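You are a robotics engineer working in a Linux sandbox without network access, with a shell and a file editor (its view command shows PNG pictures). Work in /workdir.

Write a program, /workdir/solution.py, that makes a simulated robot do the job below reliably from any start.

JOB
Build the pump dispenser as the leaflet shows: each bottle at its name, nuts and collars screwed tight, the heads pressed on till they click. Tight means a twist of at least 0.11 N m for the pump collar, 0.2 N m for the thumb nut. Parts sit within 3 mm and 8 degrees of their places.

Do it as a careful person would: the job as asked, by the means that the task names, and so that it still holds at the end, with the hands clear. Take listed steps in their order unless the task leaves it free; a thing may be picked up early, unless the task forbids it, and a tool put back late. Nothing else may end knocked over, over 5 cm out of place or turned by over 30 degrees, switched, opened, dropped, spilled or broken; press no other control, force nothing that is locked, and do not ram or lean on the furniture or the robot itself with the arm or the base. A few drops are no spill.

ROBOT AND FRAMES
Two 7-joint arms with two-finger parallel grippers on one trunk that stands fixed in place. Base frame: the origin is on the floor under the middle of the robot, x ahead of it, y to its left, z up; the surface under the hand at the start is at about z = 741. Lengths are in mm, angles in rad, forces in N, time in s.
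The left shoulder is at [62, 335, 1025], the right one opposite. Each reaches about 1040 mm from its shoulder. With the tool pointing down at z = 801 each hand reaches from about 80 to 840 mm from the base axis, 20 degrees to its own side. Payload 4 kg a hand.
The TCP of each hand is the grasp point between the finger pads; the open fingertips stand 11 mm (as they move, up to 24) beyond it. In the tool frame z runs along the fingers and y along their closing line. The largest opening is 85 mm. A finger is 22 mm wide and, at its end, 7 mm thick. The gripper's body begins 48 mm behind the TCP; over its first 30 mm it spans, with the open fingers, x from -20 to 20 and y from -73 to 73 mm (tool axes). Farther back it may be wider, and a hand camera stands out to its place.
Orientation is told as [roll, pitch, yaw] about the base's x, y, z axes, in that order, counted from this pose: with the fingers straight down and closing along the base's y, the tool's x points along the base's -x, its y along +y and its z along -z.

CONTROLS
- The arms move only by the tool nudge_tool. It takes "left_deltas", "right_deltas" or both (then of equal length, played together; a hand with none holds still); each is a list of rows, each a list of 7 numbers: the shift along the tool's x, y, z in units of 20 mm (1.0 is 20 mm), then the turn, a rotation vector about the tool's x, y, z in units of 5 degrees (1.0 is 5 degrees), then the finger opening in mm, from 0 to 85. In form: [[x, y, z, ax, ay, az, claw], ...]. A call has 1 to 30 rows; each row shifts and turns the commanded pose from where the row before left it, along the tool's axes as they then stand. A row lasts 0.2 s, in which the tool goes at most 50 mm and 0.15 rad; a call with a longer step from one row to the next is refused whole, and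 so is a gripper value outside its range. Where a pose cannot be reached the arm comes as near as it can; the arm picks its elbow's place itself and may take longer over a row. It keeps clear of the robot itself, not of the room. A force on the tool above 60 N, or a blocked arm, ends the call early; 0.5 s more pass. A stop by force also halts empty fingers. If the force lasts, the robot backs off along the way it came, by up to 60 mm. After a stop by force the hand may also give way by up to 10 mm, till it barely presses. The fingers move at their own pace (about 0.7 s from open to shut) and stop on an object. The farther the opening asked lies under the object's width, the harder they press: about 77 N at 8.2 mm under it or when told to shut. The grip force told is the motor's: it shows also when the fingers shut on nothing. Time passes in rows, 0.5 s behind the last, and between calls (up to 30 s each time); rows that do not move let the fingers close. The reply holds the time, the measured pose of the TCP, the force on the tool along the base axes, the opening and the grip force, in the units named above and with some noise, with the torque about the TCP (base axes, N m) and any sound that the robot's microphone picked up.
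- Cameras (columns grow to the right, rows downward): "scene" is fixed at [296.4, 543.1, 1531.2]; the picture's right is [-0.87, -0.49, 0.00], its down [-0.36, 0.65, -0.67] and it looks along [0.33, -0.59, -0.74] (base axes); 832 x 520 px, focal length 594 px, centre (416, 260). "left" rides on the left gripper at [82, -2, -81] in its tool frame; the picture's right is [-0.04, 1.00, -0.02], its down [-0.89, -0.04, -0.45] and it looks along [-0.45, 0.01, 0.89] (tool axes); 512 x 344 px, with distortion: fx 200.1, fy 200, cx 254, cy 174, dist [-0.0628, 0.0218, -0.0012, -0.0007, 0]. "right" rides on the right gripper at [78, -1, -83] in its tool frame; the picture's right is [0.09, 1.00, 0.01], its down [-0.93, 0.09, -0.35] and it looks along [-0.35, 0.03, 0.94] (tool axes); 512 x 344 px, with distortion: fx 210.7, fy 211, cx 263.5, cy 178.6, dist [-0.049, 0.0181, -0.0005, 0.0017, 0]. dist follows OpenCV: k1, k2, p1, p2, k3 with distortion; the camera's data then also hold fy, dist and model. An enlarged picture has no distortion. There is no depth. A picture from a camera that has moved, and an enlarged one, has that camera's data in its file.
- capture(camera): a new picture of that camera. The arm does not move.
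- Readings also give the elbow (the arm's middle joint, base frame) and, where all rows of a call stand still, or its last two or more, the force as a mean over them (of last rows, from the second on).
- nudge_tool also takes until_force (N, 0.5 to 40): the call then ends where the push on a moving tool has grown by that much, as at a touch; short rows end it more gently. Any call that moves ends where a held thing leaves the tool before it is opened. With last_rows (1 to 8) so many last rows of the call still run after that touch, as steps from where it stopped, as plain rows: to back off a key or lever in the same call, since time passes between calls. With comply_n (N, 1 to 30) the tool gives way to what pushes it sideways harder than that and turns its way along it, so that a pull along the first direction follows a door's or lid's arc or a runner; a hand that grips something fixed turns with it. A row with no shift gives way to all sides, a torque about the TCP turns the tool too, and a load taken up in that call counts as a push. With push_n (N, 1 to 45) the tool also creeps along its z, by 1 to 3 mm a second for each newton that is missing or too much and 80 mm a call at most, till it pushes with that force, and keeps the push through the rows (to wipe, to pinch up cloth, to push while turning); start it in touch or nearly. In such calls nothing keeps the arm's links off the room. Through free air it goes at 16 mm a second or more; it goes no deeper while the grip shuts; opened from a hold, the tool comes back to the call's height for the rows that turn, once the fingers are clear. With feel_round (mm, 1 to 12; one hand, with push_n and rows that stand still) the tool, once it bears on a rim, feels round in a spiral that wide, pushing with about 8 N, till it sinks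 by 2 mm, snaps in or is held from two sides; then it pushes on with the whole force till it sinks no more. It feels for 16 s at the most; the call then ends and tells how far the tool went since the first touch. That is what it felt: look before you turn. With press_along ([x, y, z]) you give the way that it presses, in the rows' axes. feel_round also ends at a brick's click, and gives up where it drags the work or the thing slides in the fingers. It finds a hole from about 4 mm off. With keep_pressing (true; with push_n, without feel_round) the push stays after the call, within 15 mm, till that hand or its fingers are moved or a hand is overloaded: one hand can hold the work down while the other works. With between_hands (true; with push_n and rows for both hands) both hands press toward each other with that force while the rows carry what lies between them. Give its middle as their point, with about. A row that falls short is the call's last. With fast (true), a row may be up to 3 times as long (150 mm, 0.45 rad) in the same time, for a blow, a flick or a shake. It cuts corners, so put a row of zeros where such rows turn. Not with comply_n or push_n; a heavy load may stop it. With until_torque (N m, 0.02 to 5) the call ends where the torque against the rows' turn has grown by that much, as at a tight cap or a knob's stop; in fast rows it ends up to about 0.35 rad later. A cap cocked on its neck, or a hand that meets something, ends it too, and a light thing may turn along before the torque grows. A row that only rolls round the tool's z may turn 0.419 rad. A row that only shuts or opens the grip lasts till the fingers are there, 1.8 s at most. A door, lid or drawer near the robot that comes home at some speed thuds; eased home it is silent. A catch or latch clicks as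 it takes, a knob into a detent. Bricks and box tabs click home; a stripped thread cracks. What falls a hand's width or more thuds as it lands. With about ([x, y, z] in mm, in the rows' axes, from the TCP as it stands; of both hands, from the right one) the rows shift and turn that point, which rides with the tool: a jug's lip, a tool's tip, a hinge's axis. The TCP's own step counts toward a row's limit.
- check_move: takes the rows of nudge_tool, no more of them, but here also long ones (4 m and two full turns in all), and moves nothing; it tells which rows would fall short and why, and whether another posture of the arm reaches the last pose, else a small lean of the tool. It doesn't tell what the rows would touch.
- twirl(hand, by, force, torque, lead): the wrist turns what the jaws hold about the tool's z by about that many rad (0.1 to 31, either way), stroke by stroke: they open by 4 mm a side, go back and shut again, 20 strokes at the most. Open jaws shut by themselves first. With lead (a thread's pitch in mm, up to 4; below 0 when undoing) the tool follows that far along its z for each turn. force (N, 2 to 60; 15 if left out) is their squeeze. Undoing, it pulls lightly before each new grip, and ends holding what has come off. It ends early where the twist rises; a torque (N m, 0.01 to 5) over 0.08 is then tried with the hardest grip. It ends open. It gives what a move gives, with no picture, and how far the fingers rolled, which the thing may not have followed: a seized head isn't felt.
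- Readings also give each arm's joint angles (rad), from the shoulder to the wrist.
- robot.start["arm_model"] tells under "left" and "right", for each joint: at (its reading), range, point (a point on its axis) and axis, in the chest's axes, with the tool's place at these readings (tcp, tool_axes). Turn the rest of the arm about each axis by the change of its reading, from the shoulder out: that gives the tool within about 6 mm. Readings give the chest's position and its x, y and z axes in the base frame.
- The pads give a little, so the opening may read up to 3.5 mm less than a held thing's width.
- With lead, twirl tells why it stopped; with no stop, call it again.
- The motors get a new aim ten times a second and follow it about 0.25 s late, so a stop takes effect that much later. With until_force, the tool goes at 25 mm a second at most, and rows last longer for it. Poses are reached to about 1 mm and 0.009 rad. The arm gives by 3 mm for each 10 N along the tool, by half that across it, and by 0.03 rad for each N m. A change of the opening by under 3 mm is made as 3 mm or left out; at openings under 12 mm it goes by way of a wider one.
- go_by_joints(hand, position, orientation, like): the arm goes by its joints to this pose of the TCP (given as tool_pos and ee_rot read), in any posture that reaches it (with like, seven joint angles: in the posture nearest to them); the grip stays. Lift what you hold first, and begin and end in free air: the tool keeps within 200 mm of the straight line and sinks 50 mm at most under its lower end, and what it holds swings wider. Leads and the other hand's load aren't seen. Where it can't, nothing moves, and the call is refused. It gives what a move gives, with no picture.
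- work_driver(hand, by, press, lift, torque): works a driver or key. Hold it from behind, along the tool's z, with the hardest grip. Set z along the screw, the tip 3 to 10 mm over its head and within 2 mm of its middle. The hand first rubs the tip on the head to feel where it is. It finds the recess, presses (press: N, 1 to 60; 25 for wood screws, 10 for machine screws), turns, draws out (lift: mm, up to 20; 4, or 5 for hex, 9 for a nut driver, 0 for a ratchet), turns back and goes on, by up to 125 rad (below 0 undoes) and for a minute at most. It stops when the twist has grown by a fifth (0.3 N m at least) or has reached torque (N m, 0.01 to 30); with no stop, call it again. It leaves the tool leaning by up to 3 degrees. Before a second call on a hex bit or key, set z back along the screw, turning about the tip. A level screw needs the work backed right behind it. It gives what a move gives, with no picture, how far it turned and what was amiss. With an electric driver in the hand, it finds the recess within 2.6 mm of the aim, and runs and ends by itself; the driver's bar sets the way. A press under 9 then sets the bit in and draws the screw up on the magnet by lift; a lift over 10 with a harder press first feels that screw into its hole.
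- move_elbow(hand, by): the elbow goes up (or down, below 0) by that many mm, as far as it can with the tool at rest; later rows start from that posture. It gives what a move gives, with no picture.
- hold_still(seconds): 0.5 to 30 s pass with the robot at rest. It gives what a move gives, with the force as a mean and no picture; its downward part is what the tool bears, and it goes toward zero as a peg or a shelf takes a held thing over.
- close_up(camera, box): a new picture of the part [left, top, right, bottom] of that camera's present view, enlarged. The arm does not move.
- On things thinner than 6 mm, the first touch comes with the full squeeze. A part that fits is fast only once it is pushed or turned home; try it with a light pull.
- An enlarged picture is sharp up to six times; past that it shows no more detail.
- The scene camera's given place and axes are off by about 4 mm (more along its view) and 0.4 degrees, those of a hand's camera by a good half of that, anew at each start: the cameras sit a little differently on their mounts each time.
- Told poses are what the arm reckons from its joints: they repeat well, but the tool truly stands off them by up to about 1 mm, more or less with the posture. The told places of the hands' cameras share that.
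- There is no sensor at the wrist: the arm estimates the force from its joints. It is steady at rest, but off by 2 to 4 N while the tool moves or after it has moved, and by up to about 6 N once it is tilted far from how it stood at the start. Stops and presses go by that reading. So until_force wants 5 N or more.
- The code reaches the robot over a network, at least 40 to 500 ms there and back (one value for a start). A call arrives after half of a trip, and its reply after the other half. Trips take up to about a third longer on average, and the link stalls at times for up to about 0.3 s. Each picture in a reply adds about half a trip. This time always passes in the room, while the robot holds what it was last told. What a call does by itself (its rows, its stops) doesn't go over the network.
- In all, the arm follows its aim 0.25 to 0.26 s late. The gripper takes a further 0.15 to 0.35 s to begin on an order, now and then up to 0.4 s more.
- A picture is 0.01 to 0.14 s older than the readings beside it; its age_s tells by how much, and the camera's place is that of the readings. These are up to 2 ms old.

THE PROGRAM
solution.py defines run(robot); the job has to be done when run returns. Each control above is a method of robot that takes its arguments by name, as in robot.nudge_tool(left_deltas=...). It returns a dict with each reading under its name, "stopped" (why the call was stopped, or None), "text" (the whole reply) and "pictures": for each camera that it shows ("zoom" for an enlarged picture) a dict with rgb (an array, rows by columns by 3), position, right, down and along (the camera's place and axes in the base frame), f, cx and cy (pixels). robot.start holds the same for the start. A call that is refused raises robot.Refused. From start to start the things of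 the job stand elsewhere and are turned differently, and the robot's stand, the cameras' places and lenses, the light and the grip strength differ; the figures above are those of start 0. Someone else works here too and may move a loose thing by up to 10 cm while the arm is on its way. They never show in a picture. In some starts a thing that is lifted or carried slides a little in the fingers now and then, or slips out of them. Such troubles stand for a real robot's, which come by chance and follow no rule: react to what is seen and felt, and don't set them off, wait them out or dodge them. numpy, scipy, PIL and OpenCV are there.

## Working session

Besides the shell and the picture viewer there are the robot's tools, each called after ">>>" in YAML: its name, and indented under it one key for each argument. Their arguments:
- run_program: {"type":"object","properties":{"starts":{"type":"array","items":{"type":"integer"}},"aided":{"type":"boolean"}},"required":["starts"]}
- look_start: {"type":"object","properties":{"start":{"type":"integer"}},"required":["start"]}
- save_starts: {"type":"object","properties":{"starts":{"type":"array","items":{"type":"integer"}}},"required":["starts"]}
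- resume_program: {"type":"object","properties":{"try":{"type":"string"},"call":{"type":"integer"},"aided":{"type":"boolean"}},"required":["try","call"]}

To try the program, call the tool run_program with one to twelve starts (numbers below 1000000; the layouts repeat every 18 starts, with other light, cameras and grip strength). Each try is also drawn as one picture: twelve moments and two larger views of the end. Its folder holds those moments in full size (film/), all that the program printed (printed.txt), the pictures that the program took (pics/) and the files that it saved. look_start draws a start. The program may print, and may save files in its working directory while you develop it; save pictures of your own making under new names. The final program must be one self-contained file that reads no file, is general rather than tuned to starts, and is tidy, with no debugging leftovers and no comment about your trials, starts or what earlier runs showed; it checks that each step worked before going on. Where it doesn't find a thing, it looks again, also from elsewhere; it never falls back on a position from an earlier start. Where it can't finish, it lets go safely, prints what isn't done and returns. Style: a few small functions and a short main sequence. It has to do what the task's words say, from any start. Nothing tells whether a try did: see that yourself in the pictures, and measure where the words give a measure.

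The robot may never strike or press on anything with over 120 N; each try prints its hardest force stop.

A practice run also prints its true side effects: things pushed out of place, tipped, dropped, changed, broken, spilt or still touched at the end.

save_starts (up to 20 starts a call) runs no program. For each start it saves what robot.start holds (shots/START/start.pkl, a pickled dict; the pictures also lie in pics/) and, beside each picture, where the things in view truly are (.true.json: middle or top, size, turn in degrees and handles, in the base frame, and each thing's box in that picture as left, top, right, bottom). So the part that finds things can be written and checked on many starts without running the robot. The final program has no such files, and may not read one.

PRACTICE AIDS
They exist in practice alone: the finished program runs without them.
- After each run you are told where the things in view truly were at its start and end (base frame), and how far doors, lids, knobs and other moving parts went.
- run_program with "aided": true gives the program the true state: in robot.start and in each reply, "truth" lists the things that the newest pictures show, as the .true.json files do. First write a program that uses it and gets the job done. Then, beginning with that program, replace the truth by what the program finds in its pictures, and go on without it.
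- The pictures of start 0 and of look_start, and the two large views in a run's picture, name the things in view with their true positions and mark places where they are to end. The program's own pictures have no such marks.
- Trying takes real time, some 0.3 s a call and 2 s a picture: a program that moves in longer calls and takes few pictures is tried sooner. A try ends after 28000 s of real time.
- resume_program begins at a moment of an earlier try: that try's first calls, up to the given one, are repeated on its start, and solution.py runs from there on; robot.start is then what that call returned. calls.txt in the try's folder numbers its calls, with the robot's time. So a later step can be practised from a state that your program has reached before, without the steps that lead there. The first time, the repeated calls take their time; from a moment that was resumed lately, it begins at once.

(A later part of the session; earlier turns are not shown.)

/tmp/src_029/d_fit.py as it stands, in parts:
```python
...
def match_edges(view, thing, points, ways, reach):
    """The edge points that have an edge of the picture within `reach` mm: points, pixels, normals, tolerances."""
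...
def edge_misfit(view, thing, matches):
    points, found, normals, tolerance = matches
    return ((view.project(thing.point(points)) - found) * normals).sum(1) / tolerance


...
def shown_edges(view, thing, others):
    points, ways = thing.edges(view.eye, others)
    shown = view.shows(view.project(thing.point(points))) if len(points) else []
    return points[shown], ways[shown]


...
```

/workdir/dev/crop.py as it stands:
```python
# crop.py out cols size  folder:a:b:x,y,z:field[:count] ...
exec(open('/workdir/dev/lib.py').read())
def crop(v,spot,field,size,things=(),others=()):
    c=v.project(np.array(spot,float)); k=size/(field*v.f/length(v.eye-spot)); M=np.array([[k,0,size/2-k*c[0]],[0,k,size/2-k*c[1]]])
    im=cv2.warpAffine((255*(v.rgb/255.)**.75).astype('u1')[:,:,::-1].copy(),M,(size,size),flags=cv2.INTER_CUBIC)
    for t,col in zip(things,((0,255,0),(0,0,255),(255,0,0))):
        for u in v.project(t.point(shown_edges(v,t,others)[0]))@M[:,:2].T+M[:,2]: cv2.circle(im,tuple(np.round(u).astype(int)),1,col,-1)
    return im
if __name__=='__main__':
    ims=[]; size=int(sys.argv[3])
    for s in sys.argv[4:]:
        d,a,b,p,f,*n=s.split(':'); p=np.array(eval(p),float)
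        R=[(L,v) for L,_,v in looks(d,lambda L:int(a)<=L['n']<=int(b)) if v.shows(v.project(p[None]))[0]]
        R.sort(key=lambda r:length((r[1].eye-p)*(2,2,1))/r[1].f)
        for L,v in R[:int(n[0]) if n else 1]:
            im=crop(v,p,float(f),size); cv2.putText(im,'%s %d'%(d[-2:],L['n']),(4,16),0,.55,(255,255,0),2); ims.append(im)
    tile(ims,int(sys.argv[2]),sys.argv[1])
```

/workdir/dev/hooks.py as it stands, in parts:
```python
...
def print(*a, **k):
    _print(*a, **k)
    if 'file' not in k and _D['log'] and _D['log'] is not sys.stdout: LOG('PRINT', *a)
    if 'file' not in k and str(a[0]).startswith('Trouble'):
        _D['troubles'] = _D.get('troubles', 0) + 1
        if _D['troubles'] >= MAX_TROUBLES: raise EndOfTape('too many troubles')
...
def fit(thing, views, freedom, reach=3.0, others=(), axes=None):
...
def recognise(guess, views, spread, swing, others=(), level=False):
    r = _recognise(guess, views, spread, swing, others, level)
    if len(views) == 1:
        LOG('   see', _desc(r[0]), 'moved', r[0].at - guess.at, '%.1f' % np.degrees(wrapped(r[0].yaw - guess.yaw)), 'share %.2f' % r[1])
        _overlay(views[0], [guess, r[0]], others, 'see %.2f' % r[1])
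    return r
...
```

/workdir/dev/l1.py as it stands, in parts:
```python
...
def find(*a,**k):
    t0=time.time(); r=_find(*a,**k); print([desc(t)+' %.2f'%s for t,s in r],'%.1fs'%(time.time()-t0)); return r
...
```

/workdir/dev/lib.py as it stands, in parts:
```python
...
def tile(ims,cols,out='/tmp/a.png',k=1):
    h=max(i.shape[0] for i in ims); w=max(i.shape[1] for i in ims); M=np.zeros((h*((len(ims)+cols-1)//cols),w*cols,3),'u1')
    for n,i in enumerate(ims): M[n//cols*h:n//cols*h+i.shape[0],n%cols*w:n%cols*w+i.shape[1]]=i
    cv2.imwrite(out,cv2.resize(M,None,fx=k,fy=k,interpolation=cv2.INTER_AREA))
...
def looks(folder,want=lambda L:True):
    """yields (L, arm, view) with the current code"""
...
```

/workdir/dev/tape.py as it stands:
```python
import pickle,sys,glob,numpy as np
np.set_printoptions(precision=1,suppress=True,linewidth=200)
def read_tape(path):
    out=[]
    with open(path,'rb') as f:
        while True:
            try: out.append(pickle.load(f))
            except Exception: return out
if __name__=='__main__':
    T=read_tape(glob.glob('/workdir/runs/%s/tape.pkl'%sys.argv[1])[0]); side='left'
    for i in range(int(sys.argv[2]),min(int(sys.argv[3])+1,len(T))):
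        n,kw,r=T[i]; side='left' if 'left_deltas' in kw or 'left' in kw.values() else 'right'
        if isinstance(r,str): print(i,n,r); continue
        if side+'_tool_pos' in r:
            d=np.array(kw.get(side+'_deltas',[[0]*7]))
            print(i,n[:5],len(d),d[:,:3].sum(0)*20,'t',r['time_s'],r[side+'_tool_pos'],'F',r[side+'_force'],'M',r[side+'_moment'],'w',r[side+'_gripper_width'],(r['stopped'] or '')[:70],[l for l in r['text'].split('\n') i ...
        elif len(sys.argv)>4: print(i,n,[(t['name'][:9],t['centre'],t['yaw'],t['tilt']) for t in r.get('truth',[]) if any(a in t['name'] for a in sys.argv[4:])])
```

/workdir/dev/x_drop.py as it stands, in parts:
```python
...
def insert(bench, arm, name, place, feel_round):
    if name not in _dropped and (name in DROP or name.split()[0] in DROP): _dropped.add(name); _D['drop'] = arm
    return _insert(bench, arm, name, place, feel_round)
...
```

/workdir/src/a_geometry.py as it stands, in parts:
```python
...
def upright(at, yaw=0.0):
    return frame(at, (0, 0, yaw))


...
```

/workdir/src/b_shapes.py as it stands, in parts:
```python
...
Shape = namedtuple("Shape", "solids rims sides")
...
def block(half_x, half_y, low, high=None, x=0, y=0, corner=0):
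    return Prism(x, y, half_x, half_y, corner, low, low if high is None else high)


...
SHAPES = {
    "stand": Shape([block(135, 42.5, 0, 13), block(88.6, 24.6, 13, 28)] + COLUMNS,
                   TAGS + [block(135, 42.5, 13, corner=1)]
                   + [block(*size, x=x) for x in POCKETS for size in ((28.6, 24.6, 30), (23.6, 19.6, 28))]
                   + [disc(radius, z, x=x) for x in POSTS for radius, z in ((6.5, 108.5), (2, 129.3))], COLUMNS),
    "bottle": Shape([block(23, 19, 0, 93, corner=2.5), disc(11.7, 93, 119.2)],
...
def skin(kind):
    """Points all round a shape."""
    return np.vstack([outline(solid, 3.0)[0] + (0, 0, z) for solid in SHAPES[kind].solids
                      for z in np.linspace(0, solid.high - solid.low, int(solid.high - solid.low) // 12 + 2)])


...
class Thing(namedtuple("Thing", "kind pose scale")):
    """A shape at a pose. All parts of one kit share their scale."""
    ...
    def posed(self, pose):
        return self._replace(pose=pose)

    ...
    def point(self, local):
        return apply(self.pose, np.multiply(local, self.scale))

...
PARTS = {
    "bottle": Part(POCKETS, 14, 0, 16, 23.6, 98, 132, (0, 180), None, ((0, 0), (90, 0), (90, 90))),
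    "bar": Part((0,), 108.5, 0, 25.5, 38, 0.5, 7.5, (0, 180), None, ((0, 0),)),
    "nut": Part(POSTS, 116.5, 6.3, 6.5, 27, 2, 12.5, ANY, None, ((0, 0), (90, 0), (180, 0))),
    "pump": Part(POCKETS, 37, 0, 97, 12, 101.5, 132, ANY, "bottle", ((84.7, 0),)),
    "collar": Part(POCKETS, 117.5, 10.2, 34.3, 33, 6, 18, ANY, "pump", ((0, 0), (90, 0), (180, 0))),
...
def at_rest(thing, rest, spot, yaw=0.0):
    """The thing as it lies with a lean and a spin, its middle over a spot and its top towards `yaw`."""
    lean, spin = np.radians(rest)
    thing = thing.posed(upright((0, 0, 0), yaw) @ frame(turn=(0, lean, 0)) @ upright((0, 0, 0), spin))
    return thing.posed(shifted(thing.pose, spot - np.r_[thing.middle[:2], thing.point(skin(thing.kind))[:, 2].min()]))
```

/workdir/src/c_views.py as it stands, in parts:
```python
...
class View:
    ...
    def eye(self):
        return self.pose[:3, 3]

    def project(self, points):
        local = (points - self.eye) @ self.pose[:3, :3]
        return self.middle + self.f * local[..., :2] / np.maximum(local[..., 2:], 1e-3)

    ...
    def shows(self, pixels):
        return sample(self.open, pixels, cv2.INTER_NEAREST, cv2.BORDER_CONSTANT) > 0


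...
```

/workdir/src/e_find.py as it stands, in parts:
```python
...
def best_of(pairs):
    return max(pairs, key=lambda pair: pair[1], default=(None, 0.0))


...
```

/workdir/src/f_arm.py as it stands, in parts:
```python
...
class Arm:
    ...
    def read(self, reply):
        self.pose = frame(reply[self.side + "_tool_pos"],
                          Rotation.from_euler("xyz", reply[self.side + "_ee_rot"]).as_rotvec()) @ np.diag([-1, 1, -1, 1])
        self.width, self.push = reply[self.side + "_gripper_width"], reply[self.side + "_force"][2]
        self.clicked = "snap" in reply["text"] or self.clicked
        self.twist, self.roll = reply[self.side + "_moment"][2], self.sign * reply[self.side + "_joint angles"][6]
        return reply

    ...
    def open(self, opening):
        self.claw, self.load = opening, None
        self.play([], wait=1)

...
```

```bash
cd /workdir && sed -n '10,$p' runs/031_start7/log.txt | grep -vE "^  File|^    |Traceback" | cut -c1-150 | sed 's/  */ /g' | head -90; python3 - <<'E'
import sys; sys.path.insert(0,'dev')
from tape import read_tape
T=read_tape('runs/031_start7/tape.pkl'); seen={}
for n,(nm,kw,r) in enumerate(T):
    if isinstance(r,dict):
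        for t in r.get('truth') or []:
            if 'rest' in t['name'] or 'rack' in t['name']: seen[t['name']]=t
print(seen)
E
```

```text
 38 75.0 PICK_UP pump 1 right side-180 tilt-60
 41 114.8 see pump@[ 777. -327.8 746.9] y-0.6 l0.0 moved [ 1. -0.1 0. ] 0.0 share 0.60
 43 118.5 feel False off [ 0.3 0.4 -0.4] push 2.3
 45 121.5 shut 11.5 at [ 761.3 -328. 865.9] roll -2.4
 47 125.3 SET_DOWN right
 49 132.2 hand pump shift [-0.2 -0.6 -0.2] turn [ 0.1 0. -0.1] share 0.69
 49 132.2 hand pump shift [ 7.1 -0.5 3.9] turn [ 0.1 -3.9 -0.1] share 0.55
 49 132.2 true in tool [44.3 0.9 31.8] yaw -87 tilt 85
 50 139.0 feel False off [1. 0.9 1.9] push 1.1
 55 150.9 ZOOM pump 1(84.7, 0)
 57 155.1 ZOOM pump 1(84.7, 0)
 59 161.1 ZOOM pump 1(84.7, 0)
 59 161.1 PICK_UP collar 1
AttributeError: 'NoneType' object has no attribute 'arm'

 59 161.1 WITHDRAW
 60 163.4 PICK_UP head 1 left side-15 tilt53
 62 167.7 see head@[ 527. -238.7 735.4] y17.3 l0.0 moved [ 1.2 -0.6 0. ] 14.9 share 0.67
 64 171.6 feel False off [ 0.1 -0.2 0.1] push -0.6
 65 173.3 shut 21.5 at [ 509.5 -239.7 763.3] roll -1.6
 67 175.3 SET_DOWN left
 69 181.5 hand head shift [-0.4 0. 0. ] turn [0. 0.2 0. ] share 0.69
 69 181.5 hand head shift [-3.1 -0. 1.6] turn [0. 6.6 0.1] share 0.70
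 69 181.5 true in tool [-12.8 -2.6 6.3] yaw -89 tilt 90
 70 184.0 feel True off [-0. 0.2 2.9] push 1.7
 74 191.5 TRUTH pump head [494.0, -66.0, 743.0] yaw 4.0 tilt 85
 74 191.5 ZOOM head 1(90, 15)
 76 195.6 ZOOM head 1(90, 15)
 77 203.0 ! nudge_tool None ['left hand out of reach, approached as far as the arm can: row 28 (row 28: joint 6, 7 at its end (1 is at the s']
 78 203.9 ! nudge_tool None ['left hand out of reach, approached as far as the arm can: row 1 (row 1: joint 6, 7 at its end (1 is at the sho']
 79 203.9 ZOOM head 1(90, 15)
 79 203.9 PICK_UP head 1 right side165 tilt-120
 83 217.3 see head@[462.4 -69.4 746.3] y-98.1 l90.0 moved [ 1.9 -9.3 0. ] 4.1 share 0.07
 85 221.3 feel True off [ 0.9 0.2 12. ] push 0.0
<run_path>.Trouble: the fingers met something on their way to the head 1

 85 221.3 WITHDRAW
 86 222.8 PICK_UP nut 1 right side0 tilt53
 88 228.1 see nut@[647.7 124.1 735.4] y0.0 l0.0 moved [-0.4 0.5 0. ] 0.0 share 0.94
 90 231.8 feel False off [0.3 1. 0.5] push 2.0
 93 236.1 shut 24.5 at [632.5 124.6 762. ] roll 2.2
 95 238.2 SET_DOWN right
 97 243.2 hand nut shift [ 0.4 -0.4 0. ] turn [ 0. -0.1 0. ] share 0.93
 97 243.2 hand nut shift [-2.1 -0.4 1.8] turn [0. 6.4 0. ] share 0.92
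 97 243.2 true in tool [-5.7 0.6 14.4] yaw -89 tilt 90
 98 245.5 feel False off [-0.2 0.6 2.4] push 3.2
 103 257.8 ZOOM nut 1(90, 0)
 105 261.9 ZOOM nut 1(90, 0)
 106 268.8 ! nudge_tool None ['left hand out of reach, approached as far as the arm can: row 28 (row 28: joint 6, 7 at its end (1 is at the s']
 107 269.7 ! nudge_tool None ['left hand out of reach, approached as far as the arm can: row 1 (row 1: joint 6, 7 at its end (1 is at the sho']
 108 269.7 ZOOM nut 1(90, 0)
 111 279.1 ZOOM cradle
 113 283.3 ZOOM cradle
 114 290.0 ! nudge_tool None ['left hand out of reach, approached as far as the arm can: row 27 (row 27: joint 7 at its end (1 is at the shou']
 115 290.9 ! nudge_tool None ['left hand out of reach, approached as far as the arm can: row 1 (row 1: joint 7 at its end (1 is at the should']
 116 290.9 ZOOM cradle
 116 290.9 END real 222
{}
```

```bash
cd /workdir && cat > /tmp/x.py <<'E'
__name__='x'; exec(open('/workdir/dev/crop.py').read())
R={L['n']:(L,v) for L,_,v in looks('031_start7',lambda L:L['n']>50)}
ims=[]
for ns,name,f in(((55,57,59),'pump 1',140),((74,76,83),'head 1',80),((103,105),'nut 1',50)):
    t=R[ns[0]][0]['things'][name]; vs=[R[n][1] for n in ns]
    if name[0]!='h': t,s=recognise(t,vs,12,20); print(name,t.middle,np.degrees(t.lean),s)
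    for v in vs: ims.append(crop(v,t.middle,f,500,[t] if name[0]!='h' else []))
ims.append(crop(R[111][1],np.array((567,121,745)),220,500))
tile(ims,3)
E
python3 /tmp/x.py
```

```text
pump 1 [566.6 -59.2 743.7] 83.86153706485428 0.550098231827112
nut 1 [ 460.3 -160.1  748.3] 89.99999999999999 0.7048458149779736
```

View /tmp/a.png

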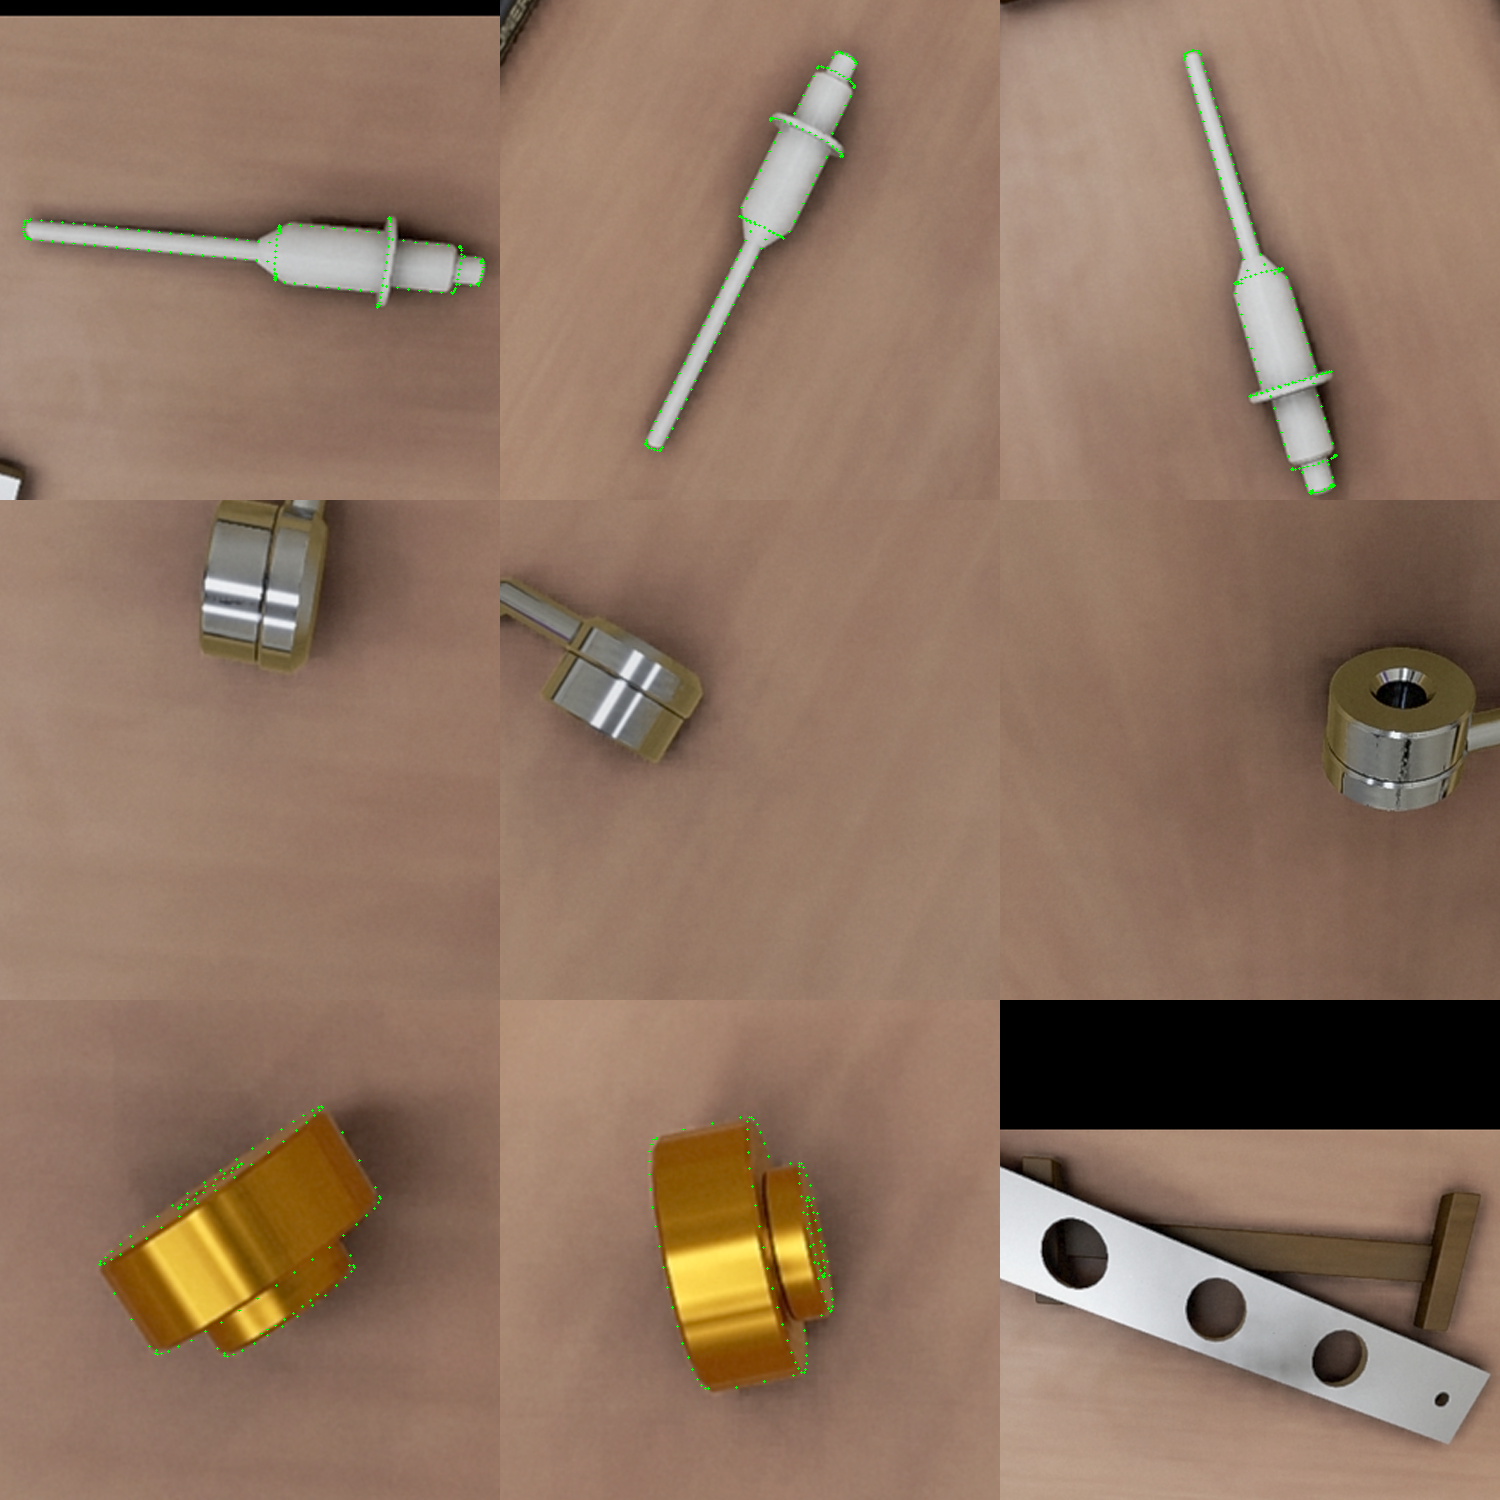

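```bash
cd /workdir && cat > /tmp/x.py <<'E'
__name__='x'; exec(open('/workdir/dev/crop.py').read())
R={L['n']:(L,v) for L,_,v in looks('030_start7',lambda L:436<L['n']<490 and len(L['args']))}
L=R[min(R)][0]; k=L['things']['stand'].scale; tb=L['table']; print(k,tb)
def mk(p):
    x,hx,hy,h,sy,sh=p
    S=[block(hx,hy,0,h,x=s*x) for s in(-1,1)]+[block(x-hx,sy,0,sh)]
    SHAPES['rest']=Shape(S,[s._replace(low=s.high) for s in S],[]); skin.cache_clear()
p=np.array([84,6,30,14,8,3.]); mk(p)
t=Thing('rest',upright((567,121,tb),np.radians(-98)),k); vs=[v for L,v in R.values() if v.shows(v.project(t.point([(0,0,3),(70,0,3),(-70,0,3)]))).sum()>=2]; print(len(vs)); vs=vs[:6]
t,s=fit(t,vs,(4,4,0,0,0,4,0),4)
for reach in (4,3,2,1,1):
    pts=[];M=[]
    for v in vs:
        a,w=shown_edges(v,t,()); M.append(match_edges(v,t,a,w,reach))
    def mis(q):
        out=[]
        for v,(a,f,n,tol) in zip(vs,M):
            a=a.copy(); top=a[:,2]>8
            a[top,0]=np.sign(a[top,0])*(q[0]+(abs(a[top,0])-p[0])*q[1]/p[1]); a[top,1]*=q[2]/p[2]; a[top,2]=q[3]; a[~top,1]*=q[4]/p[4]; a[~top,2]=q[5]
            out.append(edge_misfit(v,t.posed(t.pose@upright((q[6],q[7],0),q[8]/100)),(a,f,n,tol)))
        return np.concatenate(out)
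    q=least_squares(mis,np.r_[p,0,0,0],loss='cauchy').x; p=q[:6]; mk(p); t=t.posed(t.pose@upright((q[6],q[7],0),q[8]/100)); print(q)
print(fit(t,vs,(4,4,0,0,0,4,0),2)[1])
ims=[crop(v,t.middle,220,500,[t]) for v in vs[:3]]
R={L['n']:(L,v) for L,_,v in looks('031_start7',lambda L:L['n'] in(74,76,83))}; vs=[v for L,v in R.values()]
for rest in PARTS['head'].rests:
    r=best_of(find(at_rest(Thing('head',np.eye(4),k),rest,(0,0,tb)),vs,4,[])); print(rest,r[0] and r[0].middle,r[1])
    if rest==(90,15): best=r
    elif rest==(90,165) and r[1]>best[1]: best=r
ims+=[crop(v,best[0].middle,60,500,[best[0]]) for v in vs]
tile(ims,3)
E
python3 /tmp/x.py
```

```text
0.9601923824455885 735.6915208459925
14
[84.5  5.4 27.2 12.9  8.2  4.1 -0.5 -0.1  0. ]
[84.5  5.4 27.  12.8  8.1  4.5 -0.   0.  -0. ]
[84.5  5.4 27.1 12.9  8.1  4.5 -0.  -0.  -0. ]
[84.5  5.4 27.1 12.8  8.2  4.5 -0.1 -0.   0. ]
[84.5  5.4 27.1 12.7  8.2  4.5 -0.  -0.  -0. ]
0.8757763975155279
(0, 0) [480.6 -62.6 743.4] 0.33444816053511706
(90, 15) [491.8 -64.1 746.5] 0.2857142857142857
(90, 165) [493.5 -64.3 746.5] 0.2611464968152866
(180, 0) [480.4 -66.2 743.4] 0.27106227106227104
```

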